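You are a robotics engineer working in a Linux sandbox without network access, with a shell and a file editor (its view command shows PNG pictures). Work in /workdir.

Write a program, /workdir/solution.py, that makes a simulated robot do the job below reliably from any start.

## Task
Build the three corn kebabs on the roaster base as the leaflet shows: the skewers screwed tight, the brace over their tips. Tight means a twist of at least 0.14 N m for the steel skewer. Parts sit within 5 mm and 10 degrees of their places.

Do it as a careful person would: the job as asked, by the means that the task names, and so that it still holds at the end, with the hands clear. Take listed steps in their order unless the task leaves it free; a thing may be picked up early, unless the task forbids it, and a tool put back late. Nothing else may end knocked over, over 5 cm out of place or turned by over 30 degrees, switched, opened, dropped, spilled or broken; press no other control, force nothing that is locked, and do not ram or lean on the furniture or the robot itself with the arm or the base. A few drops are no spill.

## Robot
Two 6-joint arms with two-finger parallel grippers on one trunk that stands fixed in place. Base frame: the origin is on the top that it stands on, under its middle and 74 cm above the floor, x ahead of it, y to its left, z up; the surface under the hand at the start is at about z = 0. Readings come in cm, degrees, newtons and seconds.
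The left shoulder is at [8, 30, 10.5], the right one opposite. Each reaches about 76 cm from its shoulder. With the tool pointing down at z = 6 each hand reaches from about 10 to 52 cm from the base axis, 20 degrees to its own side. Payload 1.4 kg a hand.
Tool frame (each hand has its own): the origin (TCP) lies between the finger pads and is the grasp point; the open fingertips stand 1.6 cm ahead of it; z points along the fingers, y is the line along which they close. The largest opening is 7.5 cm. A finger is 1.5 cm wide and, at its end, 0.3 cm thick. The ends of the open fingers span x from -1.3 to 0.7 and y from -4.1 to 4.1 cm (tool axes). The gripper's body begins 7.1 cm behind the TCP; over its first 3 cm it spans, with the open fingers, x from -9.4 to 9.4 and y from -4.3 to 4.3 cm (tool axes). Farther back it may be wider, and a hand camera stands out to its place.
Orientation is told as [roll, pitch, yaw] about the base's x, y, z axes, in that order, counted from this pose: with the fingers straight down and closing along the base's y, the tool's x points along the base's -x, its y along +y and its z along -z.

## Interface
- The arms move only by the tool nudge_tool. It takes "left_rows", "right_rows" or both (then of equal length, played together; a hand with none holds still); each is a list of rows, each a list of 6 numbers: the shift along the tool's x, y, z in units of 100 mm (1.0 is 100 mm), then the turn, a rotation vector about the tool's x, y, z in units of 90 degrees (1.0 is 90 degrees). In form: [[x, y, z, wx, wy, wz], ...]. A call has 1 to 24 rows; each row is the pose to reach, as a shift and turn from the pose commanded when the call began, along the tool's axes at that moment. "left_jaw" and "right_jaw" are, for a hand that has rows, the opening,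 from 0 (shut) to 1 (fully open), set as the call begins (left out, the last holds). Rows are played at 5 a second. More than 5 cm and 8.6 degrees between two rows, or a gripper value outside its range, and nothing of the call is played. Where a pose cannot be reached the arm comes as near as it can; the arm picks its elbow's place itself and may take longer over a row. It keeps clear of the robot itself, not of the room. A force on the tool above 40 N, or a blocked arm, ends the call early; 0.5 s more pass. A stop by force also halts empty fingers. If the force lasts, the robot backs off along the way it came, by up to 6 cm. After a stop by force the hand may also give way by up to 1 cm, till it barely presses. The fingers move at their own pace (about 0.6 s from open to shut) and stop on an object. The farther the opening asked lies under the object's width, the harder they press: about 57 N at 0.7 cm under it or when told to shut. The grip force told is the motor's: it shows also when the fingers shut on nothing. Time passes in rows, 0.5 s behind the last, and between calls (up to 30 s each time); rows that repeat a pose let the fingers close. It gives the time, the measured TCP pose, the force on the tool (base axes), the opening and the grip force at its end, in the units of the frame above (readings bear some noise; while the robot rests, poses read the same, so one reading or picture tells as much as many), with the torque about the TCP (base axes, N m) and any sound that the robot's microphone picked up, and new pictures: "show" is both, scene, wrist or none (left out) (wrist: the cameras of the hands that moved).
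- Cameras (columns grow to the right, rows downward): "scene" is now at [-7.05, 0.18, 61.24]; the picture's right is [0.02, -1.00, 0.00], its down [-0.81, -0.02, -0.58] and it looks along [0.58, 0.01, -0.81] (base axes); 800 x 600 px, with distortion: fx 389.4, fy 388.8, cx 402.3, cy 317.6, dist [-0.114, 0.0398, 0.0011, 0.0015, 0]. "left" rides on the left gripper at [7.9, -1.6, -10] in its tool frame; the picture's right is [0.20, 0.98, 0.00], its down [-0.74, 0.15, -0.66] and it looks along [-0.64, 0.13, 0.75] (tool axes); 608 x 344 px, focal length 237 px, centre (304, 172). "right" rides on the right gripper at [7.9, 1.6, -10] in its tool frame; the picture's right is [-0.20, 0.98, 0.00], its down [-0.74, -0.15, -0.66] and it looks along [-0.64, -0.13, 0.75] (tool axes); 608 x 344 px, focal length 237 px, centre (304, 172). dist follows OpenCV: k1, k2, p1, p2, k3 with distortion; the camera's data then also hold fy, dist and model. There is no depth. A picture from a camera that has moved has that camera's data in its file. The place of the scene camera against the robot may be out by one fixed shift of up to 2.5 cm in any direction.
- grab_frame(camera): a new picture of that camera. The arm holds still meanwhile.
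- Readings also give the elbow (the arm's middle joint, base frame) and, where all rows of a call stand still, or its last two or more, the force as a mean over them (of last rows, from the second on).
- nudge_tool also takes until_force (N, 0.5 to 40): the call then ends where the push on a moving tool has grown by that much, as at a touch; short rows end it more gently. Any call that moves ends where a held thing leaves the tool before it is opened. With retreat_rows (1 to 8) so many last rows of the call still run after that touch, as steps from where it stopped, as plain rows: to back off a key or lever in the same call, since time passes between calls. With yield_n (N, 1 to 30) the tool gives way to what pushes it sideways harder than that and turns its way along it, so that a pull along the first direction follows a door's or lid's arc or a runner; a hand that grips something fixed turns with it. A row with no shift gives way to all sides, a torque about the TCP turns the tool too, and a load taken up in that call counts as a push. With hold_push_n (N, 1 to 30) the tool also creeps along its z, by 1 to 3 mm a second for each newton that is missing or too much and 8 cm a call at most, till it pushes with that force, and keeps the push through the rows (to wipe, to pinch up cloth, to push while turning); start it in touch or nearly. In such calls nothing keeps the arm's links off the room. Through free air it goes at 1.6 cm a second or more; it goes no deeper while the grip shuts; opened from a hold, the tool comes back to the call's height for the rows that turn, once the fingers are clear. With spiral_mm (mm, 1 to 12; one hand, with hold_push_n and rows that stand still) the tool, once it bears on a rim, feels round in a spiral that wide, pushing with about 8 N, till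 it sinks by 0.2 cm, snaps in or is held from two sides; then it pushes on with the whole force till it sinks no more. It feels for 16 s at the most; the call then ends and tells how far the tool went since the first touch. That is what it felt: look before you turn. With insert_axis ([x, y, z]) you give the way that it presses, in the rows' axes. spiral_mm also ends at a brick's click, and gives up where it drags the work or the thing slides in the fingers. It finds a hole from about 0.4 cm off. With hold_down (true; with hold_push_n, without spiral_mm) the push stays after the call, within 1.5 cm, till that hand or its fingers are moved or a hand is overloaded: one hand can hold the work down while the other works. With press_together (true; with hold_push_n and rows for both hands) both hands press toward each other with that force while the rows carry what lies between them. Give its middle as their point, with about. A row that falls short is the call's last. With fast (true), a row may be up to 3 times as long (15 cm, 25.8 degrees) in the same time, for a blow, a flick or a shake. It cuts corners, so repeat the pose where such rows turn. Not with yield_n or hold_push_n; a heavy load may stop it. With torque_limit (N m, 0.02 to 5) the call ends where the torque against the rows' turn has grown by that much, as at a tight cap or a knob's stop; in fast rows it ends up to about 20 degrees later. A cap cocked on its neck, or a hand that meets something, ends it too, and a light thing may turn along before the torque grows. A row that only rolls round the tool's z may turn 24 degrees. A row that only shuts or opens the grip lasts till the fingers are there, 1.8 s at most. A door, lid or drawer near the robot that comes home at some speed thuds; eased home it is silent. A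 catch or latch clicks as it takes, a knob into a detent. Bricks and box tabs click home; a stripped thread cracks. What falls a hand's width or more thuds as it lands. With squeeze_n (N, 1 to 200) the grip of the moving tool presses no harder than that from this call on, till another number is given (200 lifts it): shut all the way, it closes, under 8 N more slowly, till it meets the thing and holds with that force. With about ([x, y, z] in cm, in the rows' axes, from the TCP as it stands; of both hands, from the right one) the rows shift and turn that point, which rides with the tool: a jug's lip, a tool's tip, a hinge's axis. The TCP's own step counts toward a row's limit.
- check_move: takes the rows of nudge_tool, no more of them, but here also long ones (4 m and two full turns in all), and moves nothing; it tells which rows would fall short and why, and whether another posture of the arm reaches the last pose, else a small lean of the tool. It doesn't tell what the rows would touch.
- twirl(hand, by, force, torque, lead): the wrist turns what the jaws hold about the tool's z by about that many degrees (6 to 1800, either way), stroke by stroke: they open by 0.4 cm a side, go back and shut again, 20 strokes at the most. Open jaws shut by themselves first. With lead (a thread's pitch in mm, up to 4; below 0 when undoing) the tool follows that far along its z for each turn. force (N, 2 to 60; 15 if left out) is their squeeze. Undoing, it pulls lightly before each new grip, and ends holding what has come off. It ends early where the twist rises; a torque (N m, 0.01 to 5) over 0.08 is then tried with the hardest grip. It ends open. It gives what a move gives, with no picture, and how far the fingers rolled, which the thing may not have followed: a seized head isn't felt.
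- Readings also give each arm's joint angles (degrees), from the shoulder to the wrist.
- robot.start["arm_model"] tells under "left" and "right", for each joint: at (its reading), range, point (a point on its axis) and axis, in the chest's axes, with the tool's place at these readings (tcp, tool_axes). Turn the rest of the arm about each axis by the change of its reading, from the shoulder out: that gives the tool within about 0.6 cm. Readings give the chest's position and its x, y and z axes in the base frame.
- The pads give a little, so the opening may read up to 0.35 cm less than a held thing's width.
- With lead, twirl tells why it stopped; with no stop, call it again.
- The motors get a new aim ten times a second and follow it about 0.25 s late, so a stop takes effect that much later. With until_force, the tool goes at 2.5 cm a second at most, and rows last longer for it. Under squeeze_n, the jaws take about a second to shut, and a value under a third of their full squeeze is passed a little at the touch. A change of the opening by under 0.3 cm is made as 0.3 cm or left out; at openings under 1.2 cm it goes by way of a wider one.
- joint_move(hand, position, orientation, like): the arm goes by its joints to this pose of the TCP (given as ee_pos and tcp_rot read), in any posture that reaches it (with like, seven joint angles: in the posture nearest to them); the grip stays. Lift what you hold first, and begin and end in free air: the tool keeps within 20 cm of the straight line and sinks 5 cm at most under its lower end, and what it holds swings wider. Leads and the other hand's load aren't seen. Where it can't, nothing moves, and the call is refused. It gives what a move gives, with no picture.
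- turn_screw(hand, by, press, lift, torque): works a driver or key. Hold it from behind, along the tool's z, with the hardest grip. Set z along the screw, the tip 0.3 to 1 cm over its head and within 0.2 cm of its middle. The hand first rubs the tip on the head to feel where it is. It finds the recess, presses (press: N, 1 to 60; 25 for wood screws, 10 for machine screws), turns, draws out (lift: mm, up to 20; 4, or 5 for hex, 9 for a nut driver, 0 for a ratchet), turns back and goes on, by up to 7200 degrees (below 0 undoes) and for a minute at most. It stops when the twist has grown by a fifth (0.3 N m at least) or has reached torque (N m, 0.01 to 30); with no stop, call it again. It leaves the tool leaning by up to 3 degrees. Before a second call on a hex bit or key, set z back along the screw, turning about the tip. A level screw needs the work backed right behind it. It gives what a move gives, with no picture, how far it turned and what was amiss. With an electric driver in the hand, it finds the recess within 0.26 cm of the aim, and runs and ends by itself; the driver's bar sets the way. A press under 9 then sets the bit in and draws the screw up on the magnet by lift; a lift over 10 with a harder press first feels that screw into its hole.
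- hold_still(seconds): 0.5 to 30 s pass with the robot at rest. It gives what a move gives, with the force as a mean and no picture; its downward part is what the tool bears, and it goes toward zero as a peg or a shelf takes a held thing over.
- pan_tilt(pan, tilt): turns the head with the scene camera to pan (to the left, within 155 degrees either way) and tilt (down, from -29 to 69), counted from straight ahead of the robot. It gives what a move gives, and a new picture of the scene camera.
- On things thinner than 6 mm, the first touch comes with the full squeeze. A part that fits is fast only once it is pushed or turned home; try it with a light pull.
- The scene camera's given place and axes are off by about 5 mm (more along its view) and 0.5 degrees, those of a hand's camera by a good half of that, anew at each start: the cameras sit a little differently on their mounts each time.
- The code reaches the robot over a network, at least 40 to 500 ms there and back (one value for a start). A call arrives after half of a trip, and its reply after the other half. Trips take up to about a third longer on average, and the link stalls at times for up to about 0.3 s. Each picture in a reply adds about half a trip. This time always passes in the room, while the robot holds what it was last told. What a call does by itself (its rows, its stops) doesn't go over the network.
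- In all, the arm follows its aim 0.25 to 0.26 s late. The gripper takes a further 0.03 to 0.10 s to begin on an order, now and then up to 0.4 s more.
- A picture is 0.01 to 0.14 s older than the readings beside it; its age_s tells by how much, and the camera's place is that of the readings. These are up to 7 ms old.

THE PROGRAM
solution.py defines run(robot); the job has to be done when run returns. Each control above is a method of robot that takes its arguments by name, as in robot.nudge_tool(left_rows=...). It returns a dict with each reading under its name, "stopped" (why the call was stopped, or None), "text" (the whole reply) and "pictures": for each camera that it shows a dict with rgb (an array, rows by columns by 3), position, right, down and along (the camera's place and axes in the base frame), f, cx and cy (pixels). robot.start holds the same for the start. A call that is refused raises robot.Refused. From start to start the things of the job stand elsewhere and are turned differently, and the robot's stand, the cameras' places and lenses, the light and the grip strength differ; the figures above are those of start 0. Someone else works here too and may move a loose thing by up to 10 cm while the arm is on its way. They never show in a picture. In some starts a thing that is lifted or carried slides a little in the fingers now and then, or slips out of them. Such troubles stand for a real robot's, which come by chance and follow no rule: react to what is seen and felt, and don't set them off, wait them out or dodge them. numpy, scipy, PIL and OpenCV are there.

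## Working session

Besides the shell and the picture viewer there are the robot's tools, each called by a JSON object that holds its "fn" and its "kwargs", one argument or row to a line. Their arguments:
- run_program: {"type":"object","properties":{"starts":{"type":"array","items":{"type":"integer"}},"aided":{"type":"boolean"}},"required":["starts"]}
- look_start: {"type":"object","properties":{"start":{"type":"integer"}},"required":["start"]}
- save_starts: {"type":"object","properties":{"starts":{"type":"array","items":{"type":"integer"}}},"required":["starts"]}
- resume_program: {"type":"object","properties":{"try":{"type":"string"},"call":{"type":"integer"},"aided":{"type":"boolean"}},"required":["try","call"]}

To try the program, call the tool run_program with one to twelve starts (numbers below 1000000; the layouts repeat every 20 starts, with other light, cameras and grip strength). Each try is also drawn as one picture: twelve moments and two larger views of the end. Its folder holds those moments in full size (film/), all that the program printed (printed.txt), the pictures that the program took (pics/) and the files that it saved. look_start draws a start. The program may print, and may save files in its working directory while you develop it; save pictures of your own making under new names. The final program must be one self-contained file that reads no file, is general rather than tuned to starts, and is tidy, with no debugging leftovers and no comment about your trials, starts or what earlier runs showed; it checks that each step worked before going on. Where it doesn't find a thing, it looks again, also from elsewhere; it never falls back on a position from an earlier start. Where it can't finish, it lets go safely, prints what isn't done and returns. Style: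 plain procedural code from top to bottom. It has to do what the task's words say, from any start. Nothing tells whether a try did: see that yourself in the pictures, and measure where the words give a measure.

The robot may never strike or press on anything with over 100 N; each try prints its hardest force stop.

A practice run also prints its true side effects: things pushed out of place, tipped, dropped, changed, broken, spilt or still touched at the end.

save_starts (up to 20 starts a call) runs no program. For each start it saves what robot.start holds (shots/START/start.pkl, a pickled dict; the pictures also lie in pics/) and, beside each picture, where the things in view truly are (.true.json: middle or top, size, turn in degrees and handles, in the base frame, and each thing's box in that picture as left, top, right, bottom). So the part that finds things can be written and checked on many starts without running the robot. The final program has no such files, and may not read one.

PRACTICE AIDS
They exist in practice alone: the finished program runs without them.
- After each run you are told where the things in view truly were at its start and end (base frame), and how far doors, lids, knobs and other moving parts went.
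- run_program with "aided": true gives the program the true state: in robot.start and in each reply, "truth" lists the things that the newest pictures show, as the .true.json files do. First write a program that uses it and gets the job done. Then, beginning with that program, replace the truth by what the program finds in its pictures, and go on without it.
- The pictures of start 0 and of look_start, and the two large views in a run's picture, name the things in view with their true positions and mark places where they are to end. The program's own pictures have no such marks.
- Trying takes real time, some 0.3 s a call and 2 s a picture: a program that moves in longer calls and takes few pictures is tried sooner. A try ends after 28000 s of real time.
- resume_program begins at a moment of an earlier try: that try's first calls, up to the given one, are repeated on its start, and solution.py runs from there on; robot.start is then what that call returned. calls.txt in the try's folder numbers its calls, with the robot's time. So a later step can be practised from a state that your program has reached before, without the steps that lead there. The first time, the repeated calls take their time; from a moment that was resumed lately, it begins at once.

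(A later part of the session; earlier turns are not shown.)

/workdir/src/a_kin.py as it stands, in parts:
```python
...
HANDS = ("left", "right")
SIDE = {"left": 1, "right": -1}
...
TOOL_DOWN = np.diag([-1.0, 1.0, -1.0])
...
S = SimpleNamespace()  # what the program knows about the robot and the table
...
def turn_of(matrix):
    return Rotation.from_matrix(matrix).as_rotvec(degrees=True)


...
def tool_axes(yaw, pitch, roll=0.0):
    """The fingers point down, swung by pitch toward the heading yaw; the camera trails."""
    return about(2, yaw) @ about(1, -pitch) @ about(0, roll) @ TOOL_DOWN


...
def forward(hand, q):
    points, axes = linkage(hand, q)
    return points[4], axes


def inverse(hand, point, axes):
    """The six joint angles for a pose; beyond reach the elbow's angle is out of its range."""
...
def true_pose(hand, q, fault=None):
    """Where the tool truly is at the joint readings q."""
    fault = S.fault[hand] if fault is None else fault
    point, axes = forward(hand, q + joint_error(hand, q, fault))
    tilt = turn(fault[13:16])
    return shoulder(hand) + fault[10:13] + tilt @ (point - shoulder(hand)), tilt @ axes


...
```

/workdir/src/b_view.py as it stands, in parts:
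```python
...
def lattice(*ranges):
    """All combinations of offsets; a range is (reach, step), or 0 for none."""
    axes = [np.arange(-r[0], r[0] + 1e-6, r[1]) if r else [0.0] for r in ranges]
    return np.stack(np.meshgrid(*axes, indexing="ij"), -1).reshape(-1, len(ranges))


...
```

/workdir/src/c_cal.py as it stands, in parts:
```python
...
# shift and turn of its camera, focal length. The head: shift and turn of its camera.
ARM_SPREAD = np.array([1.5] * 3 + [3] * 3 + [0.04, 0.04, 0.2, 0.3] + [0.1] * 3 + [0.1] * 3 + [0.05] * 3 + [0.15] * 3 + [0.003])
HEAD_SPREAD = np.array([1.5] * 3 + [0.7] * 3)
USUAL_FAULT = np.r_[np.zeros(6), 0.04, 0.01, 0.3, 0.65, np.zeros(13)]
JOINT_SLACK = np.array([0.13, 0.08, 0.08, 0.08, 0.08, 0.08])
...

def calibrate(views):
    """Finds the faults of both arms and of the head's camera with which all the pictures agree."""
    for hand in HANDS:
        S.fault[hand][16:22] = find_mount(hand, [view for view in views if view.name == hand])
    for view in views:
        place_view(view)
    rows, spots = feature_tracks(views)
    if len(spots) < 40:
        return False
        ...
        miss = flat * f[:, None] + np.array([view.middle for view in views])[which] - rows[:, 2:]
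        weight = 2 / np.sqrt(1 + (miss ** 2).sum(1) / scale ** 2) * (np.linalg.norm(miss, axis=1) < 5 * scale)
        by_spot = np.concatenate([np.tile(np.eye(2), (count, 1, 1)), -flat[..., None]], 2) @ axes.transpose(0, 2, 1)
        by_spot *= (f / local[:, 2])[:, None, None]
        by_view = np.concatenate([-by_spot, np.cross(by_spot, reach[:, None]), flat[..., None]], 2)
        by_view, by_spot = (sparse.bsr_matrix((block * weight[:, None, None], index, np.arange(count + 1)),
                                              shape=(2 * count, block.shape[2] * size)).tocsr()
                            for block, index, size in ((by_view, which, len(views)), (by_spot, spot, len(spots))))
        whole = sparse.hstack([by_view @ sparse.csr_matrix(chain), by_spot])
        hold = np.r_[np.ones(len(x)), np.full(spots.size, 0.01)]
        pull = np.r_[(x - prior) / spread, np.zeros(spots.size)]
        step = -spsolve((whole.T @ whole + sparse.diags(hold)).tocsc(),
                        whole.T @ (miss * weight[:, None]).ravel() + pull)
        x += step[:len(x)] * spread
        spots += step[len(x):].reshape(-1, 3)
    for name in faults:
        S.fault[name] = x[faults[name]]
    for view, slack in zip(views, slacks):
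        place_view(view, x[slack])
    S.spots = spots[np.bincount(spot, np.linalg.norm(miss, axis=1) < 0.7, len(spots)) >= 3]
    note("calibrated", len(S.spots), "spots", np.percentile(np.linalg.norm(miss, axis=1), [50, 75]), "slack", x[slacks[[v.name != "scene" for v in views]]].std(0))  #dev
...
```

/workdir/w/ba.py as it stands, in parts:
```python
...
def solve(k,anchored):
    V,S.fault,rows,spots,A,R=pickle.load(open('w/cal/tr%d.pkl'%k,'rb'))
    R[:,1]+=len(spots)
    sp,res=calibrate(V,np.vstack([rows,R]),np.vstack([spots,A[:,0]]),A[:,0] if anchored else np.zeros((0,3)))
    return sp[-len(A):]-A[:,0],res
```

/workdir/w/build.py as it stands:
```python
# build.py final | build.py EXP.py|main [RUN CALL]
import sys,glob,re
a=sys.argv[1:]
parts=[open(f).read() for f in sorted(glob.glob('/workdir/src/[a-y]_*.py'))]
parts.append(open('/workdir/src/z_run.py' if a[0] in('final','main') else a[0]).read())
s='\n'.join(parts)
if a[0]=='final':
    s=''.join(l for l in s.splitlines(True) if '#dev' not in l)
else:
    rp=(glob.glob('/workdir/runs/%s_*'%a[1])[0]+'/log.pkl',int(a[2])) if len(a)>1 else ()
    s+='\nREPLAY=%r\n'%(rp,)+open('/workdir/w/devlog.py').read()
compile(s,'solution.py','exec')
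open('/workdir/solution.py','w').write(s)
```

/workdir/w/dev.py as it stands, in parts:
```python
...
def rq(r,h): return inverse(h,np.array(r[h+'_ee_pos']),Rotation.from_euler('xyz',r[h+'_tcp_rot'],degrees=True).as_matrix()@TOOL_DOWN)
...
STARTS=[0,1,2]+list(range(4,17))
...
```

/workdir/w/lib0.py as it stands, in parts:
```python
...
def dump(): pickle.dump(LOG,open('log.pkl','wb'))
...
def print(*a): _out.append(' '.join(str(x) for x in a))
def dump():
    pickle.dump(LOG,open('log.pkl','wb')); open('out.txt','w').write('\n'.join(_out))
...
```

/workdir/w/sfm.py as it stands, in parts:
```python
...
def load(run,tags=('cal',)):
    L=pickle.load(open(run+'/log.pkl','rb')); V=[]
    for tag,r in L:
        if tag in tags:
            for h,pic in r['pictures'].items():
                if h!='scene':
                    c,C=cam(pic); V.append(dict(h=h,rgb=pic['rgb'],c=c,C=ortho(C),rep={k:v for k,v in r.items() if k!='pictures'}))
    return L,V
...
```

```bash
cd /workdir && cat src/e_shapes.py src/f_room.py src/g_survey.py src/h_find.py w/dev.py w/devlog.py w/ba.py w/t5.py w/t.py
```

```text
# ---------------------------------------------------------------- the parts' shapes

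BOARD = 1.2
STUD_CIRCLE, BOSS_TOP, STUD_TOP = 5.2, 1.27, 2.25
SKEWER, NUT_RADIUS, NUT_HEIGHT, ROD = 13.5, 1.27, 1.95, 0.23


def leaning(x, y):
    """The unit vector that leans from the vertical by these angles toward x and y."""
    angle = np.hypot(x, y) / 180
    return np.array([*np.radians([x, y]) * np.sinc(angle), np.cos(np.pi * angle)])


def lean_of(axis):
    return unit(axis[:2]) * np.degrees(np.arccos(np.clip(axis[2], -1, 1)))


def rod_curves(foot, axis, eye):
    across = unit(np.cross(axis, eye - foot))
    taper = np.linspace(0.15, 0.9, 4)[:, None]
    tip = [foot + axis * (SKEWER - 0.8 + 0.8 * taper) + side * across * (ROD - 0.15 * taper) for side in (1, -1)]
    return flanks(foot, axis, ROD, NUT_HEIGHT + 1.2, SKEWER - 1, eye, 16) + tip


def nut_curves(foot, axis, eye):
    return [rim(foot + axis * NUT_HEIGHT, axis, NUT_RADIUS, eye, "far"),
            rim(foot, axis, NUT_RADIUS, eye, "near")] + flanks(foot, axis, NUT_RADIUS, 0.2, NUT_HEIGHT - 0.2, eye, 4)


def skewer_shape(x, view):
    """x: the place of the nut's underside, and the lean."""
    axis = leaning(*x[3:5])
    return nut_curves(x[:3], axis, view.eye) + rod_curves(x[:3], axis, view.eye)


def studs(base):
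    return np.array([base[:3] + STUD_CIRCLE * heading(base[3] + 120 * k) for k in range(3)])


def base_shape(x, view):
    """x: the place of the base's underside, and the bearing of a stud."""
    curves = [rim(x[:3] + 1.8 * UP, UP, 9.95, view.eye, "far", 40), rim(x[:3] + 1.8 * UP, UP, 9.5, view.eye, "all", 30)]
    for foot in studs(x):
        curves += [rim(foot + BOSS_TOP * UP, UP, 1.4, view.eye, "all", 12), rim(foot + 0.5 * UP, UP, 1.4, view.eye, "near", 10),
                   rim(foot + STUD_TOP * UP, UP, 0.3, view.eye, "far", 6)] + flanks(foot, UP, 0.3, 1.5, 2.1, view.eye, 3)
    return curves

# ---------------------------------------------------------------- keeping clear of things

BODY_CORNERS = np.vstack([part.points for part in BODY_PARTS + FINGER_PARTS[1:]])
NOTHING = np.zeros((0, 4))


def balls(points, radius):
    """Obstacles are balls: rows of a middle and a radius."""
    return np.c_[np.reshape(points, (-1, 3)), np.broadcast_to(radius, len(np.reshape(points, (-1, 3))))]


def clearance(hand, q, width, obstacles, load=NOTHING):
    """The least gap between the obstacles and the arm with its load (balls in tool axes)."""
    points, _ = linkage(hand, q)
    point, axes = true_pose(hand, q)
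    gaps = [point[2] + (BODY_CORNERS @ axes[2]).min() - BOARD]
    local = (obstacles[:, :3] - point) @ axes * mirror(hand)
    folded = np.c_[local[:, 0], abs(local[:, 1]) - width / 2, local[:, 2]]
    for parts, places in ((BODY_PARTS, local), (FINGER_PARTS, folded)):
        for part in parts:
            gaps.append(((places @ part.equations[:, :3].T + part.equations[:, 3]).max(1) - obstacles[:, 3]).min())
    limbs = np.vstack([balls(np.linspace(points[1], points[2], 5), 4.0), balls(points[3], 4.0),
                       balls(point + load[:, :3] @ axes.T, load[:, 3])])
    gaps.append((cdist(limbs[:, :3], obstacles[:, :3]) - limbs[:, 3:] - obstacles[:, 3]).min())
    return min(gaps)


def lowest(hand, q, load):
    """The height of the fingertips or of their load, whichever is lower."""
    point, axes = true_pose(hand, q)
    return min(point[2] + 1.6 * axes[2, 2] - 4 * abs(axes[2, 1]), *(point[2] + load[:, :3] @ axes[2] - load[:, 3]))

# ---------------------------------------------------------------- looking over the table

# Where a hand looks from: bearing (inward) and distance from its foot, height, yaw (inward) and pitch.
REST = (-10, 24, 20, 0, 20)
SURVEY = [(-35, 24, 16, 0, 0), (-35, 34, 20, 10, 22), (-20, 26, 17, -70, 10), (-15, 16, 12.5, 0, -15),
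          (0, 23, 16.5, 0, 0), (0, 33, 20, 0, 20), (15, 37, 20.5, -40, 30), (10, 25, 17, 80, 15),
          (25, 42, 20.5, 20, 35), (30, 30, 26, -20, 30), (42, 40, 20, -25, 32), (47, 33, 18.5, 30, 18),
          (35, 25, 16, -60, 0), (50, 17, 12.5, 10, -12)]


def stance(hand, swing, distance, height, yaw, pitch):
    swing, yaw = -SIDE[hand] * swing, -SIDE[hand] * yaw
    point = shoulder(hand) * [1, 1, 0] + distance * heading(swing) + height * UP
    return joints_for(hand, point, tool_axes(swing + yaw, pitch))


def rising(hand, point, axes, height):
    """A path straight up; the fingers swing outward as far as the wrist needs it."""
    path, outward = [], bearing(point - shoulder(hand))
    for z in np.linspace(point[2], height, int(abs(height - point[2])) + 2)[1:]:
        for _ in range(40):
            q = joints_for(hand, np.r_[point[:2], z], axes)
            if joint_room(q) > 2:
                break
            axes = turn(2 * heading(outward - 90)) @ axes
        path.append(q)
    return path


def survey():
    """Pictures from many postures of both arms, and from the head with the arms here and there."""
    for hand in HANDS:
        follow(hand, rising(hand, *goal(hand), 20), step=2.5)
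        follow(hand, [stance(hand, *REST)])
    views = [look("scene")]
    for hand in HANDS:
        for number, place in enumerate(SURVEY + [REST]):
            follow(hand, [stance(hand, *place)], step=4.5)
            views.append(look(hand))
            if number in (1, 12):
                views.append(look("scene"))
    return views

# ---------------------------------------------------------------- finding the parts

def on_table(points):
    return (points[..., 0] > 5) & (points[..., 0] < 65) & (abs(points[..., 1]) < 72)


def dark_dots(view):
    """The pixels of dark dots as big as a round's hole, with bright all round them."""
    if not hasattr(view, "dots"):
        bright = view.image.max(2).astype(np.float32)
        soft = cv2.GaussianBlur(bright, (0, 0), 1.0 if view.name == "scene" else 1.6)
        low = (soft == cv2.erode(soft, np.ones((5, 5)))) & (bright < 0.7 * cv2.dilate(bright, np.ones((13, 13))) - 5)
        pixels = np.argwhere(low & (view.free > 0))[:, ::-1].astype(float)
        places = at_height(view, pixels, 2.5)
        pixels, places = pixels[on_table(places)], places[on_table(places)]
        star = np.multiply.outer(np.linspace(0.35, 0.9, 6), [heading(a)[:2] for a in range(0, 360, 30)])
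        scale = view.f / ((places - view.eye) @ view.axes[:, 2])
        view.dots = pixels
        if len(pixels):
            around = sample(bright, pixels[:, None, None] + scale[:, None, None, None] * star).max(1).min(1)
            view.dots = pixels[sample(bright, pixels) < 0.68 * around - 5]
    return view.dots


def hole_places(views):
    """Where dark dots of the pictures meet at the height of a round, best first."""
    heights = np.arange(1.2, 4.4, 0.1)
    views = [view for view in views if len(dark_dots(view))]
    if not views:
        return np.zeros((0, 3))
    points = np.vstack([np.stack([at_height(view, view.dots, z) for z in heights], 1) for view in views])
    votes = -0.05 * abs(heights - 2.7)
    for view in views:
        gaps = KDTree(view.dots).query(project(view, points), distance_upper_bound=8)[0]
        votes = votes + np.exp(-0.5 * (gaps / 1.3) ** 2) * (0.5 if view.name == "scene" else 1)
    order = np.argsort(-votes.max(1))
    S.votes = votes.max(1)[order]  #dev
    return points[np.arange(len(points)), votes.argmax(1)][order]
import pickle,glob,sys,time
for f in sorted(glob.glob('/workdir/src/[a-y]_*.py')): exec(compile(open(f).read(),f,'exec'))
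np.set_printoptions(precision=2,suppress=True,linewidth=200)
note=print
def fresh(): S.fault={'left':USUAL_FAULT.copy(),'right':USUAL_FAULT.copy(),'scene':np.zeros(6)}
def rq(r,h): return inverse(h,np.array(r[h+'_ee_pos']),Rotation.from_euler('xyz',r[h+'_tcp_rot'],degrees=True).as_matrix()@TOOL_DOWN)
def overlay(v,curves,size=300,pad=1.3,gam=0.7,txt=''):
    U=project(v,np.vstack(curves));u=(U.min(0)+U.max(0))/2;s=size/((U.max(0)-U.min(0)).max()*pad)
    M=np.array([[s,0,size/2-u[0]*s],[0,s,size/2-u[1]*s]])
    im=cv2.warpAffine(v.image[...,::-1],M,(size,size),flags=cv2.INTER_CUBIC);im=((im/255.)**gam*255).astype(np.uint8)
    for p in (U-u)*s+size/2: cv2.circle(im,(int(round(p[0])),int(round(p[1]))),1,(255,0,255),-1)
    cv2.putText(im,txt,(2,12),0,.45,(255,0,0),1)
    return im
def sheet(ims,cols=6,out='/workdir/w/o.png'):
    ims=list(ims)
    while len(ims)%cols: ims.append(ims[0]*0)
    cv2.imwrite(out,np.vstack([np.hstack(ims[i:i+cols]) for i in range(0,len(ims),cols)]))
exec(open('/workdir/w/devlog.py').read().split('_run = run')[0].replace('def note(','def note2('))
def dataset(k,cal=True):
    """views of the survey of start k, truth"""
    d=sorted(glob.glob('/workdir/runs/01[012]_start%d'%k))[0];L=load_log(d+'/log.pkl');fresh();V=[];T=[];last=L[0][2]
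    for name,kw,r in L[1:]:
        if 'time' in r: last=r
        for t in r.get('truth') or []:
            if not any(t['name']==u['name'] and norm(np.array(t['centre'])-u['centre'])<1 for u in T): T.append(t)
        for h,p in _unpack(r)['pictures'].items():
            V.append(make_view(h,p,{g:(rq(last,g),last[g+'_width']) for g in HANDS}))
    if cal:
        S.fault,S.spots,poses=pickle.load(open('/workdir/w/cal/%d.pkl'%k,'rb'))
        for v,p in zip(V,poses): place_view(v);v.eye,v.axes,v.f=p
    return V,T
STARTS=[0,1,2]+list(range(4,17))

def crop(v,p,r,size=100):
    u=project(v,p);s=size/(2*r*v.f/((p-v.eye)@v.axes[:,2]))
    return cv2.warpAffine(v.image[...,::-1],np.array([[s,0,size/2-u[0]*s],[0,s,size/2-u[1]*s]]),(size,size),flags=cv2.INTER_CUBIC)

# ---------------------------------------------------------------- dev harness
import pickle, time, os, sys, traceback
np.set_printoptions(precision=2, suppress=True, linewidth=220)
NOTES = []
def note(*a):
    NOTES.append(' '.join(str(round(x, 3) if isinstance(x, float) else x) for x in a))
    if getattr(S, 'echo', 0): print(NOTES[-1])
def _pack(r):
    r = dict(r)
    r['pictures'] = {k: dict(p, rgb=cv2.imencode('.png', p['rgb'], [cv2.IMWRITE_PNG_COMPRESSION, 1])[1]) for k, p in (r.get('pictures') or {}).items()}
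    return r
def _unpack(r):
    r = dict(r)
    r['pictures'] = {k: dict(p, rgb=cv2.imdecode(p['rgb'], 1)) for k, p in (r.get('pictures') or {}).items()}
    return r
def load_log(path):
    out = []
    with open(path, 'rb') as f:
        while True:
            try: out.append(pickle.load(f))
            except EOFError: return out
class ReplayEnd(BaseException): pass
class Tape:
    def __init__(s, robot, replay=None, upto=0):
        s.robot, s.n, s.upto = robot, 0, upto
        s.old = load_log(replay) if replay else None
        s.f = open('log.pkl', 'wb') if robot else None
        s.Refused = robot.Refused if robot else KeyError
        s.start = _unpack(s.old[0][2]) if s.old else robot.start
        s.truth = s.start.get('truth')
        s.put(('start', {}, _pack(s.start)))
    def put(s, e):
        if s.f: pickle.dump(e, s.f); s.f.flush()
    def __getattr__(s, name):
        def call(**kw):
            s.n += 1
            if s.old and s.n <= s.upto:
                if s.n >= len(s.old): raise ReplayEnd()
                e = s.old[s.n]
                if e[0] != name: note('!!REPLAY MISMATCH', s.n, e[0], name); raise ReplayEnd()
                r = _unpack(e[2]); s.put(e)
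            else:
                if not s.robot: raise ReplayEnd()
                r = getattr(s.robot, name)(**kw); s.put((name, kw, _pack(r)))
            if r.get('truth'): s.truth = r['truth']
            if 'time' in r:
                hs = [h for h in HANDS if h + '_rows' in kw or kw.get('hand') == h]
                extra = [l for l in r['text'].split('\n') if l and not l.startswith(('time', 'left_', 'right_', 'chest', 'head', 'left joints', 'right joints', 'stopped', 'pictures'))]
                if extra or r['stopped'] or getattr(S, 'verbose', 0):
                    note('  #%d t%.0f' % (s.n, r['time']), name, *['%s %s F%s T%s w%.2f g%.0f' % (h[0], r[h + '_ee_pos'], r[h + '_ft_force'], r[h + '_wrist_torque'], r[h + '_width'], r[h + '_gripper_force']) for h in hs], r['stopped'] or '', *extra)
            return r
        return call
_run = run
def run(robot):
    t0 = time.process_time()
    try: _run(Tape(robot, *REPLAY))
    except ReplayEnd: note('replay end')
    except Exception:
        note(traceback.format_exc()); print(traceback.format_exc()[-600:])
    finally:
        note('cpu', time.process_time() - t0)
        if robot: open('out.txt', 'w').write('\n'.join(NOTES) + '\n')
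exec(open('w/dev.py').read())
src=open('src/c_cal.py').read();src=src[src.index('def calibrate'):]
src=src[:src.index('    for hand in HANDS')].replace('(views)','(views,rows,spots,anchor)')+src[src.index('    which, spot'):]
src=src.replace("        step = -spsolve","        n=anchor.size\n        if n: hold[-n:]=1/0.05**2;pull[-n:]=(spots[-len(anchor):]-anchor).ravel()/0.05**2\n        step = -spsolve").replace("        place_view(view, x[slack])","        pass").replace("    return np.median","    return spots,np.median").replace(" < 0.8","").replace('note(','(')
exec(src)
def solve(k,anchored):
    V,S.fault,rows,spots,A,R=pickle.load(open('w/cal/tr%d.pkl'%k,'rb'))
    R[:,1]+=len(spots)
    sp,res=calibrate(V,np.vstack([rows,R]),np.vstack([spots,A[:,0]]),A[:,0] if anchored else np.zeros((0,3)))
    return sp[-len(A):]-A[:,0],res
exec(open('w/ba.py').read())
ARM_SPREAD[10:16]=.5;ARM_SPREAD[0]=.01;ARM_SPREAD[15]=1.5;ARM_SPREAD[16:19]=.15;ARM_SPREAD[19:22]=.3;ARM_SPREAD[22]=.01
for k in map(int,sys.argv[1:]):
    e,res=solve(k,1);print(k,round(res,2),e.std(0),'scene',S.fault['scene'])
    for n in HANDS: f=S.fault[n];print('   ',n[0],f[1:6],f[6:10],f[10:16],f[16:22],f[22:]*100)
exec(open('w/dev.py').read())
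import resource
for k in map(int,sys.argv[1:]):
    V,T=dataset(k,False);t=time.process_time()
    ok=calibrate(V);print(k,ok,len(T),'cpu',round(time.process_time()-t,1),resource.getrusage(0).ru_maxrss//1000)
    pickle.dump((S.fault,S.spots,[(v.eye,v.axes,v.f) for v in V]),open('w/cal/%d.pkl'%k,'wb'))
    for n,f in S.fault.items(): print('   ',n[0],f[:6],f[6:10],f[10:16],f[16:22],f[22:]*100)
```

```bash
cd /workdir && ls w/cal && cat w/t4.py && cat > w/t6.py <<'E'
exec(open('w/ba.py').read())
ARM_SPREAD[10:16]=.5;ARM_SPREAD[10]=1.5;ARM_SPREAD[0]=.01;ARM_SPREAD[15]=1.5;ARM_SPREAD[16:19]=.15;ARM_SPREAD[19:22]=.3;ARM_SPREAD[22]=.01
out={}
for k in map(int,sys.argv[1:]):
    e,res=solve(k,1);print(k,round(res,2),e.std(0),'scene',S.fault['scene'])
    for n in HANDS: f=S.fault[n];print('   ',n[0],f[1:6],f[6:10],f[10:16],f[16:22],f[22:]*100)
    pickle.dump(S.fault,open('w/cal/an%d.pkl'%k,'wb'))
E
(OMP_NUM_THREADS=1 python3 w/t6.py 0 1 2 4 5 6 7 8 > w/a1.txt &) ; OMP_NUM_THREADS=1 python3 w/t6.py 9 10 11 12 13 14 15 16 > w/a2.txt; sleep 10; cat w/a1.txt w/a2.txt
```

```text
0.pkl
1.pkl
10.pkl
11.pkl
12.pkl
13.pkl
14.pkl
15.pkl
16.pkl
2.pkl
4.pkl
5.pkl
6.pkl
7.pkl
8.pkl
9.pkl
tr0.pkl
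tr1.pkl
tr10.pkl
tr11.pkl
tr12.pkl
tr13.pkl
tr14.pkl
tr15.pkl
tr16.pkl
tr2.pkl
tr4.pkl
tr5.pkl
tr6.pkl
tr7.pkl
tr8.pkl
tr9.pkl
# cache tracks incl. truth anchors
exec(open('w/dev.py').read())
for k in map(int,sys.argv[1:]):
    V,T=dataset(k)
    P=hole_places(V);vt=S.votes;A=[];R=[]
    for t in T:
        if t['name'].split()[0] in('corn','zucchini','sausage') and t['tilt']==0:
            p=np.array(t['centre'])+[0,0,t['size'][2]/2];j=np.flatnonzero(np.linalg.norm(P-p,axis=1)<3)
            if not len(j) or vt[j[0]]<3: continue
            rows=[]
            for i,v in enumerate(V):
                if len(v.dots):
                    d=np.linalg.norm(v.dots-project(v,P[j[0]]),axis=1)
                    if d.min()<2.5:
                        h=at_height(v,v.dots[d.argmin()],P[j[0]][2]);x,q=fit([v],lambda x,v:[rim(x,UP,.32,v.eye)],h,[.3,.3,0],(2,1.5,1.5))
                        if q>.7: rows.append((i,len(A),*project(v,x)))
            if len(rows)>=3: A.append((p,P[j[0]]));R+=rows
    fresh()
    for h in HANDS: S.fault[h][16:22]=find_mount(h,[v for v in V if v.name==h])
    for v in V: place_view(v)
    rows,spots=feature_tracks(V)
    for v in V: del v.image,v.free,v.frame,v.fields
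    pickle.dump((V,S.fault,rows,spots,np.array(A),np.array(R)),open('w/cal/tr%d.pkl'%k,'wb'));print(k,len(A),len(R))
0 0.17 [0.01 0.02 0.02] scene [-0.05  0.94  1.18  0.32 -0.03  0.17]
    l [ 0.29 -0.29  1.29 -0.91  1.76] [0.06 0.01 0.34 0.64] [ 0.5   0.29 -0.32  0.11 -0.7   0.15] [ 0.13  0.07 -0.19  0.14  0.43 -0.01] [-0.13]
    r [ 0.04 -0.42 -0.15 -0.39 -2.24] [0.04 0.02 0.35 0.81] [-0.19 -0.06 -0.15  0.01 -0.32 -0.03] [ 0.21  0.11 -0.09  0.16 -0.16  0.  ] [0.18]
1 0.19 [0.03 0.02 0.02] scene [-0.86  0.58 -0.17  0.32  0.28 -0.23]
    l [-0.07  0.35  2.46 -0.25 -2.8 ] [0.03 0.02 0.5  0.73] [ 1.19 -0.12 -0.33  0.33 -0.74  0.15] [-0.11 -0.09  0.14  0.02  0.15 -0.05] [0.03]
    r [ 0.22  0.14 -0.71 -2.39 -0.17] [0.05 0.01 0.29 0.59] [-0.2   0.16 -0.19  0.09 -1.02  0.77] [-0.37 -0.38  0.02 -0.01 -0.26  0.04] [-0.03]
2 0.18 [0.01 0.01 0.01] scene [ 1.93  0.2  -0.24 -0.08 -0.14 -0.01]
    l [-0.17 -0.38 -1.33  0.54 -3.38] [0.05 0.01 0.37 0.72] [-0.66 -0.22  0.02  0.08 -0.24 -0.19] [ 0.04  0.09  0.22 -0.15 -0.1   0.11] [0.01]
    r [ 0.35 -0.58 -0.42 -0.05  1.28] [0.03 0.02 0.39 0.66] [-0.41  0.16 -0.29  0.04 -0.8  -0.15] [-0.04  0.03  0.08 -0.05 -0.02  0.01] [-0.07]
4 0.19 [0.01 0.02 0.01] scene [-0.88 -1.03 -0.02  0.65 -0.1   0.53]
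    l [-0.64 -0.34  1.46  1.44  4.19] [0.04 0.01 0.37 0.72] [ 0.53  0.12 -0.24 -0.02  0.14 -0.37] [ 0.03  0.16 -0.13 -0.14 -0.11 -0.11] [0.14]
    r [-0.22  0.12  2.86  0.66  2.17] [0.03 0.02 0.4  0.78] [ 1.2   0.18 -0.44 -0.14 -0.48 -0.27] [-0.07 -0.16 -0.05 -0.04 -0.33  0.04] [-0.08]
5 0.19 [0.02 0.01 0.01] scene [ 1.68 -0.9   0.65  0.19  0.41  0.13]
    l [ 0.18  0.33 -1.14 -1.3  -0.36] [0.06 0.02 0.34 0.79] [-0.27  0.04  0.14  0.13 -0.89  0.49] [-0.32  0.14  0.31  0.07  0.01 -0.04] [0.08]
    r [ 0.34 -0.16 -0.32  0.02 -0.34] [0.06 0.02 0.35 0.69] [-0.14 -0.04 -0.08  0.13 -0.82 -0.04] [-0.16  0.19 -0.27  0.25 -0.08 -0.08] [-0.]
6 0.16 [0.01 0.01 0.01] scene [-1.   -1.3   0.27  0.06  0.1  -0.01]
    l [0.18 0.58 2.06 0.34 2.03] [0.04 0.02 0.48 0.74] [ 1.13 -0.02 -0.2   0.15 -0.99  0.08] [-0.07  0.28 -0.23 -0.01 -0.2  -0.05] [-0.03]
    r [-0.42 -0.1  -1.64 -0.89  0.27] [0.04 0.02 0.37 0.7 ] [-0.73  0.19 -0.14 -0.   -0.2   0.08] [-0.4   0.06  0.1  -0.07 -0.03 -0.03] [-0.29]
7 0.19 [0.01 0.02 0.02] scene [-1.06 -0.41  0.13  0.26 -0.05  0.08]
    l [ 0.74  0.35  3.44  0.25 -0.49] [0.05 0.01 0.43 0.79] [ 1.59  0.07 -0.34  0.29 -1.38 -0.23] [ 0.33 -0.07 -0.21  0.17  0.22 -0.01] [0.11]
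    r [-0.06 -0.14  1.21  0.91 -1.28] [0.04 0.   0.33 0.69] [ 0.45 -0.19 -0.27  0.04 -0.54 -0.21] [ 0.29 -0.07 -0.35  0.06  0.45  0.03] [-0.01]
8 0.18 [0.02 0.01 0.01] scene [-1.79  0.93  0.09 -0.15  0.13  0.32]
    l [-0.07 -0.38 -1.87  0.58  1.57] [0.03 0.02 0.31 0.81] [-0.88 -0.01 -0.08  0.03 -0.43 -0.12] [-0.11 -0.11 -0.33 -0.09  0.11  0.03] [0.15]
    r [-0.15 -0.15 -0.42  0.32  0.98] [0.04 0.02 0.37 0.73] [-0.21  0.02 -0.09  0.07 -0.43 -0.11] [ 0.14 -0.09  0.5  -0.34  0.35  0.04] [-0.05]
9 0.19 [0.01 0.02 0.01] scene [ 1.35  0.03 -0.18 -0.15  0.33  0.02]
    l [-0.23  0.54  3.73 -0.64 -1.43] [0.04 0.02 0.47 0.62] [ 1.77 -0.13 -0.29  0.3  -0.38  0.28] [-0.16  0.16  0.12 -0.22 -0.51  0.06] [-0.11]
    r [ 0.84 -0.18 -1.12 -1.9   1.5 ] [0.03 0.02 0.36 0.74] [-0.54  0.36 -0.11  0.03 -1.24  0.41] [ 0.26  0.02  0.1   0.11  0.13 -0.11] [0.01]
10 0.18 [0.03 0.01 0.01] scene [ 0.52 -2.12  1.06  0.31  0.53 -0.39]
    l [ 0.36  0.68  1.63 -1.5   1.37] [0.04 0.02 0.41 0.88] [ 1.06  0.28  0.06  0.33 -0.72  0.25] [-0.51  0.62  0.24 -0.19  0.06 -0.04] [-0.08]
    r [0.06 0.41 1.35 1.73 1.21] [0.04 0.02 0.42 0.77] [ 0.77 -0.16  0.02 -0.22 -0.5  -0.58] [ 0.45  0.39 -0.38 -0.11  0.2  -0.16] [0.07]
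11 0.19 [0.   0.01 0.02] scene [-0.74 -1.42  0.58  0.37 -0.27 -0.36]
    l [ 0.61 -0.05  2.82 -1.2  -1.09] [0.03 0.02 0.39 0.79] [ 1.2  -0.06 -0.36  0.19 -1.19  0.52] [-0.14 -0.31  0.39 -0.1  -0.08  0.06] [0.01]
    r [ 0.46 -0.51 -1.04  0.21  1.52] [0.04 0.01 0.34 0.79] [-0.64 -0.01 -0.25 -0.06 -0.87  0.05] [-0.43  0.04  0.29 -0.03  0.08  0.  ] [-0.06]
12 0.19 [0.01 0.01 0.01] scene [-1.92  0.29 -0.04  0.36  0.01  0.11]
    l [ 0.35  0.15 -1.55 -0.57  2.17] [0.03 0.02 0.35 0.77] [-0.53  0.14 -0.12  0.09 -1.04  0.23] [-0.27  0.18  0.11 -0.2   0.21 -0.04] [0.11]
    r [ 0.14 -0.56 -0.67  0.72 -1.89] [0.04 0.02 0.37 0.82] [-0.45 -0.23 -0.08  0.05 -0.42 -0.24] [-0.56 -0.04  0.38  0.09  0.24 -0.08] [0.07]
13 0.17 [0.01 0.02 0.02] scene [-0.83 -0.27  0.46  0.23  0.02 -0.69]
    l [ 0.31 -0.92 -5.64 -0.51  1.01] [0.02 0.01 0.29 0.69] [-2.66 -0.23  0.13  0.2  -0.16  0.49] [-0.65  0.08  0.78 -0.12  0.39 -0.02] [0.24]
    r [ 0.04  0.82  3.08  1.74 -2.14] [0.04 0.03 0.52 0.74] [ 1.61 -0.15 -0.26 -0.28 -0.74 -0.74] [ 0.12  0.05 -0.43  0.01 -0.11  0.06] [-0.09]
14 0.19 [0.   0.01 0.02] scene [-1.49  0.16  0.17  0.07  0.43  0.37]
    l [ 1.    0.24 -1.25  0.53  1.97] [0.05 0.02 0.43 0.82] [-0.37 -0.02  0.12  0.13 -1.48 -0.03] [ 0.07 -0.29  0.08  0.03 -0.45 -0.02] [-0.11]
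    r [ 0.53 -0.14 -2.78 -0.81  0.69] [0.04 0.02 0.3  0.79] [-1.16  0.21 -0.13  0.2  -1.19 -0.01] [-0.01 -0.1   0.17  0.08  0.09 -0.  ] [-0.02]
15 0.19 [0.01 0.01 0.01] scene [ 0.19 -1.68  0.52  0.17  0.26  0.11]
    l [0.15 0.45 2.79 2.35 0.52] [0.02 0.02 0.48 0.64] [ 1.38 -0.1  -0.13  0.02 -0.67 -0.63] [ 0.22  0.22 -0.46  0.28 -0.21 -0.04] [0.]
    r [ 0.33  0.46  2.87  3.65 -1.39] [0.04 0.02 0.44 0.73] [ 1.41 -0.29 -0.25 -0.09 -1.06 -1.48] [-0.16  0.33  0.21 -0.32  0.02  0.01] [0.01]
16 0.16 [0.02 0.02 0.01] scene [ 1.97 -0.46  0.45 -0.16  0.38 -0.32]
    l [ 0.03 -0.    0.71 -0.23  0.81] [0.05 0.02 0.37 0.84] [ 0.29  0.1  -0.17  0.07 -0.72  0.03] [-0.41  0.18 -0.08  0.05  0.03 -0.01] [0.14]
    r [ 0.03 -0.55 -2.16  0.17  1.48] [0.04 0.01 0.3  0.87] [-1.08 -0.14 -0.22  0.08 -0.5   0.03] [-0.24 -0.01  0.17 -0.14  0.13 -0.03] [-0.01]
```

```bash
cd /workdir && cat > w/t7.py <<'E'
exec(open('w/dev.py').read())
F={k:pickle.load(open('w/cal/an%d.pkl'%k,'rb')) for k in STARTS}
St={k:pickle.load(open('shots/%d/start.pkl'%k,'rb')) for k in STARTS}
for h in HANDS:
    E=[]
    for k in STARTS:
        q=rq(St[k],h);p,a=true_pose(h,q,F[k][h]);p0,a0=forward(h,q)
        E.append(np.r_[p-p0,turn_of(a@a0.T)]);print(h[0],k,p0,E[-1])
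    print(np.mean(E,0),np.std(E,0))
from scipy.optimize import minimize
for h in HANDS:
    def err(x):
        q=inverse(h,x[:3],tool_axes(x[3],x[4]));return np.array([true_pose(h,q,F[k][h])[0]-forward(h,q)[0] for k in STARTS])
    r=minimize(lambda x:err(x).var(0).sum(),[35,30*SIDE[h],12,0,0],method='Nelder-Mead');print(h,r.x,err(r.x).mean(0),err(r.x).std(0))
E
python3 w/t7.py
```

```text
l 0 [39.7  29.66 12.  ] [ 0.07 -0.02 -0.14 -0.75  1.15  1.94]
l 1 [39.78 29.65 11.76] [-0.02  0.11  0.03  0.02  2.38 -2.62]
l 2 [39.6  29.69 11.71] [ 0.05  0.08  0.02  0.6  -1.63 -3.57]
l 4 [39.66 29.63 11.73] [0.04 0.   0.07 1.53 0.97 3.79]
l 5 [39.65 29.71 11.79] [ 0.04 -0.02  0.04 -1.17 -0.92  0.14]
l 6 [39.76 29.64 11.76] [-0.01 -0.03  0.03  0.58  2.27  2.1 ]
l 7 [39.76 29.66 11.61] [-0.01  0.05  0.01  0.57  3.63 -0.72]
l 8 [39.52 29.67 11.77] [ 0.02 -0.04  0.    0.59 -2.37  1.45]
l 9 [39.7  29.67 10.63] [-0.03 -0.03  0.01 -0.38  4.08 -1.1 ]
l 10 [39.8  29.66 11.87] [ 0.08 -0.11 -0.03 -1.12  2.42  1.68]
l 11 [39.84 29.64 11.66] [ 0.01 -0.03  0.09 -1.03  2.55 -0.53]
l 12 [39.59 29.69 11.71] [ 0.02 -0.06 -0.06 -0.48 -1.71  2.4 ]
l 13 [39.87 29.67 12.18] [ 0.08 -0.16 -0.04 -0.37 -6.18  1.47]
l 14 [39.66 29.62 11.89] [ 0.03 -0.03 -0.    0.68 -1.02  1.94]
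l 15 [39.88 29.67 11.35] [ 0.    0.19  0.16  2.43  2.94 -0.19]
l 16 [39.68 29.66 11.89] [-0.05 -0.01  0.02 -0.13  0.54  0.85]
[ 0.02 -0.01  0.01  0.1   0.57  0.56] [0.04 0.08 0.06 0.96 2.62 1.88]
r 0 [ 30.39 -29.67  12.55] [ 0.03 -0.02 -0.02 -0.42 -0.53 -2.26]
r 1 [ 39.66 -29.67  12.25] [ 0.03 -0.06 -0.06 -2.3  -0.95  0.64]
r 2 [ 39.63 -29.64  12.21] [-0.05 -0.04 -0.02  0.02 -1.1   1.13]
r 4 [ 39.79 -29.65  12.22] [-0.08  0.05 -0.02  0.59  2.65  1.86]
r 5 [ 39.66 -29.64  12.32] [ 0.02 -0.04 -0.07  0.13 -0.37 -0.38]
r 6 [ 39.55 -29.71  12.26] [-0.03 -0.04 -0.09 -0.88 -1.97  0.36]
r 7 [ 39.71 -29.68  12.26] [-0.01  0.05  0.03  0.9   0.86 -1.51]
r 8 [ 39.65 -29.68  12.23] [-0.01 -0.03  0.02  0.41 -0.69  0.87]
r 9 [ 39.62 -29.56  12.19] [-0.02 -0.06 -0.05 -1.85 -1.37  1.93]
r 10 [ 39.7  -29.64  12.16] [ 0.02 -0.09  0.06  1.55  1.68  0.55]
r 11 [ 39.59 -29.66  12.25] [-0.03 -0.04 -0.11  0.17 -1.57  1.57]
r 12 [ 39.61 -29.65  12.21] [ 0.02 -0.01  0.02  0.73 -1.09 -2.14]
r 13 [ 39.77 -29.67  12.14] [-0.03  0.1  -0.03  1.34  3.66 -2.98]
r 14 [ 39.32 -29.68  12.47] [ 0.02 -0.08 -0.14 -0.6  -3.14  0.68]
r 15 [ 39.89 -29.72  12.2 ] [ 0.02  0.03  0.08  3.52  3.1  -3.03]
r 16 [ 39.27 -29.68  12.48] [ 0.02 -0.19 -0.14  0.28 -2.81  1.51]
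[-0.   -0.03 -0.03  0.22 -0.23 -0.07] [0.03 0.06 0.07 1.32 1.98 1.68]
left [43.93 30.93  9.79  1.17  1.01] [ 0.02 -0.01 -0.01] [0.04 0.06 0.07]
right [ 40.13 -27.71  13.21  -0.63   1.44] [-0.02 -0.03 -0.03] [0.04 0.04 0.05]
```

```bash
cd /workdir && cat > w/t7.py <<'E'
exec(open('w/dev.py').read())
F={k:pickle.load(open('w/cal/an%d.pkl'%k,'rb')) for k in STARTS}
St={k:pickle.load(open('shots/%d/start.pkl'%k,'rb')) for k in STARTS}
for name,L in (('box8',lattice((8,8),(8,8),(4,4))),('box8,8,8',lattice((8,8),(8,8),(8,8))-[0,0,4]),('flat',lattice((8,8),(8,8),0)),('wide',lattice((8,8),(16,16),0)),('wide2',lattice((8,8),(16,16),(4,4)))):
  for h in HANDS:
    E=[]
    for k in STARTS:
        p0,a0=forward(h,rq(St[k],h))
        Q=[inverse(h,p0+d,a0) for d in L];A=np.array([forward(h,q)[0] for q in Q]);B=np.array([true_pose(h,q,F[k][h])[0] for q in Q])
        R,_=Rotation.align_vectors(B-B.mean(0),A-A.mean(0));E.append(np.r_[B.mean(0)-A.mean(0),R.as_rotvec(degrees=True)])
    print(name,h,np.mean(E,0),np.std(E,0))
X=np.array([F[k][h] for k in STARTS for h in HANDS]);sg=np.tile([1,-1],len(STARTS))
for c in (13,14,15):
    A=np.c_[np.ones(len(X)),sg,X[:,1:6]];w=np.linalg.lstsq(A,X[:,c],rcond=None)[0];print(c,w,X[:,c].std(),(A@w-X[:,c]).std())
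for c in (1,2,6,7,8,9):
    A=np.c_[np.ones(len(X)),sg,X[:,3:6]];w=np.linalg.lstsq(A,X[:,c],rcond=None)[0];print(c,w,X[:,c].std(),(A@w-X[:,c]).std())
print(X.mean(0),X.std(0))
E
python3 w/t7.py
```

```text
box8 left [ 0.03 -0.02 -0.07  0.15  0.18  0.05] [0.25 0.09 0.21 0.11 1.65 0.13]
box8 right [-0.06 -0.03 -0.08 -0.   -0.31 -0.09] [0.21 0.08 0.15 0.12 1.36 0.13]
box8,8,8 left [ 0.04 -0.01 -0.05  0.16  0.13  0.05] [0.13 0.08 0.13 0.11 1.16 0.13]
box8,8,8 right [-0.01 -0.03 -0.07 -0.01 -0.27 -0.1 ] [0.1  0.06 0.07 0.12 0.9  0.17]
flat left [ 0.01 -0.03 -0.06  0.15  0.08  0.04] [0.34 0.09 0.28 0.11 1.88 0.13]
flat right [-0.08 -0.02 -0.1   0.   -0.32 -0.07] [0.32 0.09 0.25 0.11 1.7  0.15]
wide left [ 0.04 -0.03 -0.11  0.15  0.2   0.03] [0.38 0.09 0.3  0.12 1.87 0.18]
wide right [-0.08 -0.02 -0.12  0.   -0.33 -0.06] [0.35 0.08 0.25 0.11 1.6  0.2 ]
wide2 left [ 0.06 -0.03 -0.13  0.16  0.21  0.03] [0.38 0.09 0.31 0.14 1.81 0.18]
wide2 right [-0.07 -0.03 -0.12  0.   -0.33 -0.06] [0.31 0.08 0.22 0.11 1.47 0.19]
13 [ 0.07  0.07  0.07 -0.04  0.01 -0.05 -0.02] 0.13990536969679118 0.08793674177858811
14 [-0.55  0.03 -0.9  -0.27 -0.01  0.03 -0.01] 0.3724167474309835 0.13614300950464717
15 [-0.01  0.08 -0.04 -0.07 -0.01 -0.3   0.  ] 0.41987899948471025 0.1193552296107809
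1 [ 0.18  0.01 -0.01 -0.06  0.01] 0.3471484008077669 0.3363253558425276
2 [-0.05  0.05  0.14 -0.02 -0.  ] 0.4219900569933224 0.2997443976092117
6 [ 0.04 -0.    0.   -0.   -0.  ] 0.009083802836620226 0.008677895351765334
7 [ 0.02 -0.    0.    0.    0.  ] 0.005085081950987229 0.004746435560791671
8 [ 0.38  0.01  0.02  0.01 -0.01] 0.0620967978209055 0.03651353260938458
9 [ 0.75  0.   -0.    0.    0.  ] 0.07005279986833848 0.06892810065101168
[-0.    0.17 -0.01  0.3   0.08  0.3   0.04  0.02  0.38  0.75  0.16  0.   -0.16  0.07 -0.71 -0.04 -0.09  0.05  0.04 -0.03  0.02 -0.01  0.  ] [0.   0.35 0.42 2.14 1.22 1.7  0.01 0.01 0.06 0.07 1.01 0.17 0.15 0.14 0.37 0.42 0.27 0.2  0.28 0.15 0.23 0.06 0.  ]
```

```bash
cd /workdir && cat > w/t7.py <<'E'
exec(open('w/dev.py').read())
F={k:pickle.load(open('w/cal/an%d.pkl'%k,'rb')) for k in STARTS}
St={k:pickle.load(open('shots/%d/start.pkl'%k,'rb')) for k in STARTS}
for name,L in (('a',lattice((2,2),(2,2),(2,2))),('b',lattice((2,2),(8,8),(2,2))),('flat',lattice((2,2),(2,2),0)),('c',lattice((6,6),(6,6),(4,4))-[6,0,2]),('d',lattice((6,6),(6,6),0)-[6,0,2])):
  for h in HANDS:
    E=[]
    for k in STARTS:
        p0,a0=forward(h,rq(St[k],h))
        Q=[inverse(h,p0+d,a0) for d in L];A=np.array([forward(h,q)[0] for q in Q]);B=np.array([true_pose(h,q,F[k][h])[0] for q in Q])
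        R,_=Rotation.align_vectors(B-B.mean(0),A-A.mean(0));E.append(np.r_[B.mean(0)-A.mean(0),R.as_rotvec(degrees=True)])
    print(name,h,np.mean(E,0),np.std(E,0))
E
python3 w/t7.py
```

```text
a left [ 0.02 -0.01  0.01  0.16  0.1   0.06] [0.04 0.08 0.06 0.09 0.21 0.15]
a right [-0.   -0.03 -0.04  0.01  0.01 -0.11] [0.03 0.06 0.07 0.1  0.16 0.2 ]
b left [ 0.03 -0.01  0.    0.15  0.1   0.05] [0.03 0.08 0.07 0.1  0.2  0.17]
b right [-0.   -0.03 -0.04  0.02  0.01 -0.07] [0.03 0.06 0.07 0.13 0.16 0.16]
flat left [ 0.02 -0.01  0.01  0.15  0.22  0.06] [0.04 0.08 0.06 0.11 0.28 0.15]
flat right [-0.   -0.03 -0.04  0.02  0.21 -0.11] [0.03 0.06 0.07 0.14 0.17 0.2 ]
c left [ 0.02 -0.01  0.02  0.15  0.01  0.05] [0.04 0.1  0.06 0.1  0.18 0.13]
c right [ 0.   -0.01 -0.03  0.01 -0.05 -0.1 ] [0.03 0.09 0.07 0.12 0.11 0.16]
d left [ 0.02 -0.01  0.02  0.15  0.06  0.05] [0.04 0.1  0.05 0.12 0.25 0.13]
d right [ 0.   -0.01 -0.03  0.02  0.06 -0.1 ] [0.03 0.09 0.06 0.16 0.15 0.16]
```

```bash
cd /workdir && python3 - <<'E'
s=open('src/c_cal.py').read()
s=s.replace("ARM_SPREAD = np.array([1.5] * 3 + [3] * 3 + [0.04, 0.04, 0.2, 0.3] + [0.1] * 3 + [0.1] * 3 + [0.05] * 3 + [0.15] * 3 + [0.003])",
"ARM_SPREAD = np.array([0.01, 0.5, 0.5, 3, 2, 3, 0.015, 0.015, 0.1, 0.12] + [2] * 6 + [0.08] * 3 + [0.2] * 3 + [0.002])")
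s=s.replace("0.04, 0.01, 0.3, 0.65,","0.04, 0.02, 0.38, 0.75,")
s=s.replace('''def calibrate(views):''','''def drift(hand, fault):
    """The mean shift and turn of the true TCP against its readings where the hand usually works,
    in units of their usual size: the arm's readings are zeroed there."""
    offsets = lattice((6, 12), (6, 12), (4, 8))
    places = offsets + [34, 30 * SIDE[hand], 10]
    errors = np.array([true_pose(hand, inverse(hand, place, TOOL_DOWN), fault)[0] - place for place in places])
    return np.r_[errors.mean(0) / 0.07, np.degrees(np.cross(offsets, errors).mean(0)) / 58 / 0.15]


def calibrate(views):''')
s=s.replace('''        whole = sparse.hstack([by_view @ sparse.csr_matrix(chain), by_spot])
''','''        drifts, by_fault = [drift(hand, x[faults[hand]]) for hand in HANDS], np.zeros((2, 6, len(x)))
        for i, hand in enumerate(HANDS):
            trials = x[faults[hand]] + 0.01 * np.diag(ARM_SPREAD)
            by_fault[i][:, faults[hand]] = 100 * np.transpose([drift(hand, trial) - drifts[i] for trial in trials])
        whole = sparse.bmat([[by_view @ sparse.csr_matrix(chain), by_spot], [sparse.csr_matrix(np.vstack(by_fault)), None]])
''')
s=s.replace("whole.T @ (miss * weight[:, None]).ravel() + pull)","whole.T @ np.r_[(miss * weight[:, None]).ravel(), np.ravel(drifts)] + pull)")
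open('src/c_cal.py','w').write(s)
E
cat > w/t6.py <<'E'
exec(open('w/ba.py').read())
for k in map(int,sys.argv[1:]):
    t=time.process_time();e,res=solve(k,0);A=pickle.load(open('w/cal/tr%d.pkl'%k,'rb'))[4][:,0]
    print(k,round(res,2),e.mean(0),e.std(0),abs(e).max(0),round(time.process_time()-t,1))
E
(OMP_NUM_THREADS=1 python3 w/t6.py 0 1 2 4 5 6 7 8 > w/a1.txt &) ; OMP_NUM_THREADS=1 python3 w/t6.py 9 10 11 12 13 14 15 16 > w/a2.txt; sleep 8; cat w/a1.txt w/a2.txt
```

```text
0 0.17 [-0.05  0.01  0.09] [0.04 0.04 0.08] [0.09 0.09 0.27] 6.3
1 0.19 [-0.08  0.    0.09] [0.06 0.05 0.08] [0.15 0.08 0.19] 7.3
2 0.18 [-0.03 -0.07  0.02] [0.04 0.03 0.05] [0.08 0.13 0.1 ] 8.6
4 0.2 [-0.02 -0.05 -0.02] [0.03 0.05 0.08] [0.09 0.1  0.16] 6.2
5 0.19 [-0.01  0.03 -0.02] [0.04 0.02 0.06] [0.1  0.09 0.14] 7.8
6 0.16 [-0.01  0.04  0.05] [0.01 0.02 0.05] [0.03 0.06 0.14] 4.9
7 0.19 [-0.04 -0.09  0.04] [0.02 0.03 0.07] [0.06 0.12 0.15] 6.4
8 0.18 [ 0.    0.03 -0.03] [0.03 0.04 0.04] [0.06 0.09 0.08] 7.1
9 0.19 [0.02 0.07 0.03] [0.03 0.03 0.04] [0.06 0.11 0.07] 6.7
10 0.17 [-0.06  0.09 -0.05] [0.07 0.02 0.05] [0.18 0.12 0.12] 5.9
11 0.19 [-0.01  0.07  0.04] [0.03 0.02 0.06] [0.05 0.11 0.16] 7.0
12 0.19 [-0.02  0.04  0.01] [0.01 0.04 0.02] [0.03 0.1  0.05] 6.7
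13 0.17 [ 0.04  0.07 -0.07] [0.03 0.11 0.06] [0.11 0.24 0.19] 5.9
14 0.18 [-0.02  0.01  0.07] [0.02 0.04 0.09] [0.05 0.08 0.2 ] 7.7
15 0.2 [-0.03 -0.24 -0.05] [0.06 0.04 0.11] [0.12 0.31 0.2 ] 5.7
16 0.16 [0.01 0.08 0.07] [0.03 0.04 0.07] [0.07 0.14 0.16] 7.7
```

```bash
cd /workdir
(OMP_NUM_THREADS=1 python3 w/t.py 0 1 2 4 5 6 7 8 > w/a1.txt &) ; OMP_NUM_THREADS=1 python3 w/t.py 9 10 11 12 13 14 15 16 > w/a2.txt; sleep 8; grep cpu w/a1.txt w/a2.txt; cat w/e10.py; python3 w/build.py w/e10.py
```

```text
w/a1.txt:0 True 16 cpu 18.4 366
w/a1.txt:1 True 17 cpu 20.5 431
w/a1.txt:2 True 16 cpu 18.5 441
w/a1.txt:4 True 16 cpu 17.5 445
w/a1.txt:5 True 17 cpu 17.7 445
w/a1.txt:6 True 18 cpu 20.0 447
w/a1.txt:7 True 16 cpu 17.9 448
w/a1.txt:8 True 16 cpu 19.5 448
w/a2.txt:9 True 17 cpu 20.8 364
w/a2.txt:10 True 17 cpu 17.9 433
w/a2.txt:11 True 17 cpu 21.8 436
w/a2.txt:12 True 17 cpu 19.4 436
w/a2.txt:13 True 17 cpu 19.6 446
w/a2.txt:14 True 16 cpu 22.5 447
w/a2.txt:15 True 16 cpu 18.8 449
w/a2.txt:16 True 17 cpu 17.9 449
def run(robot):
    begin(robot)
    survey()
```

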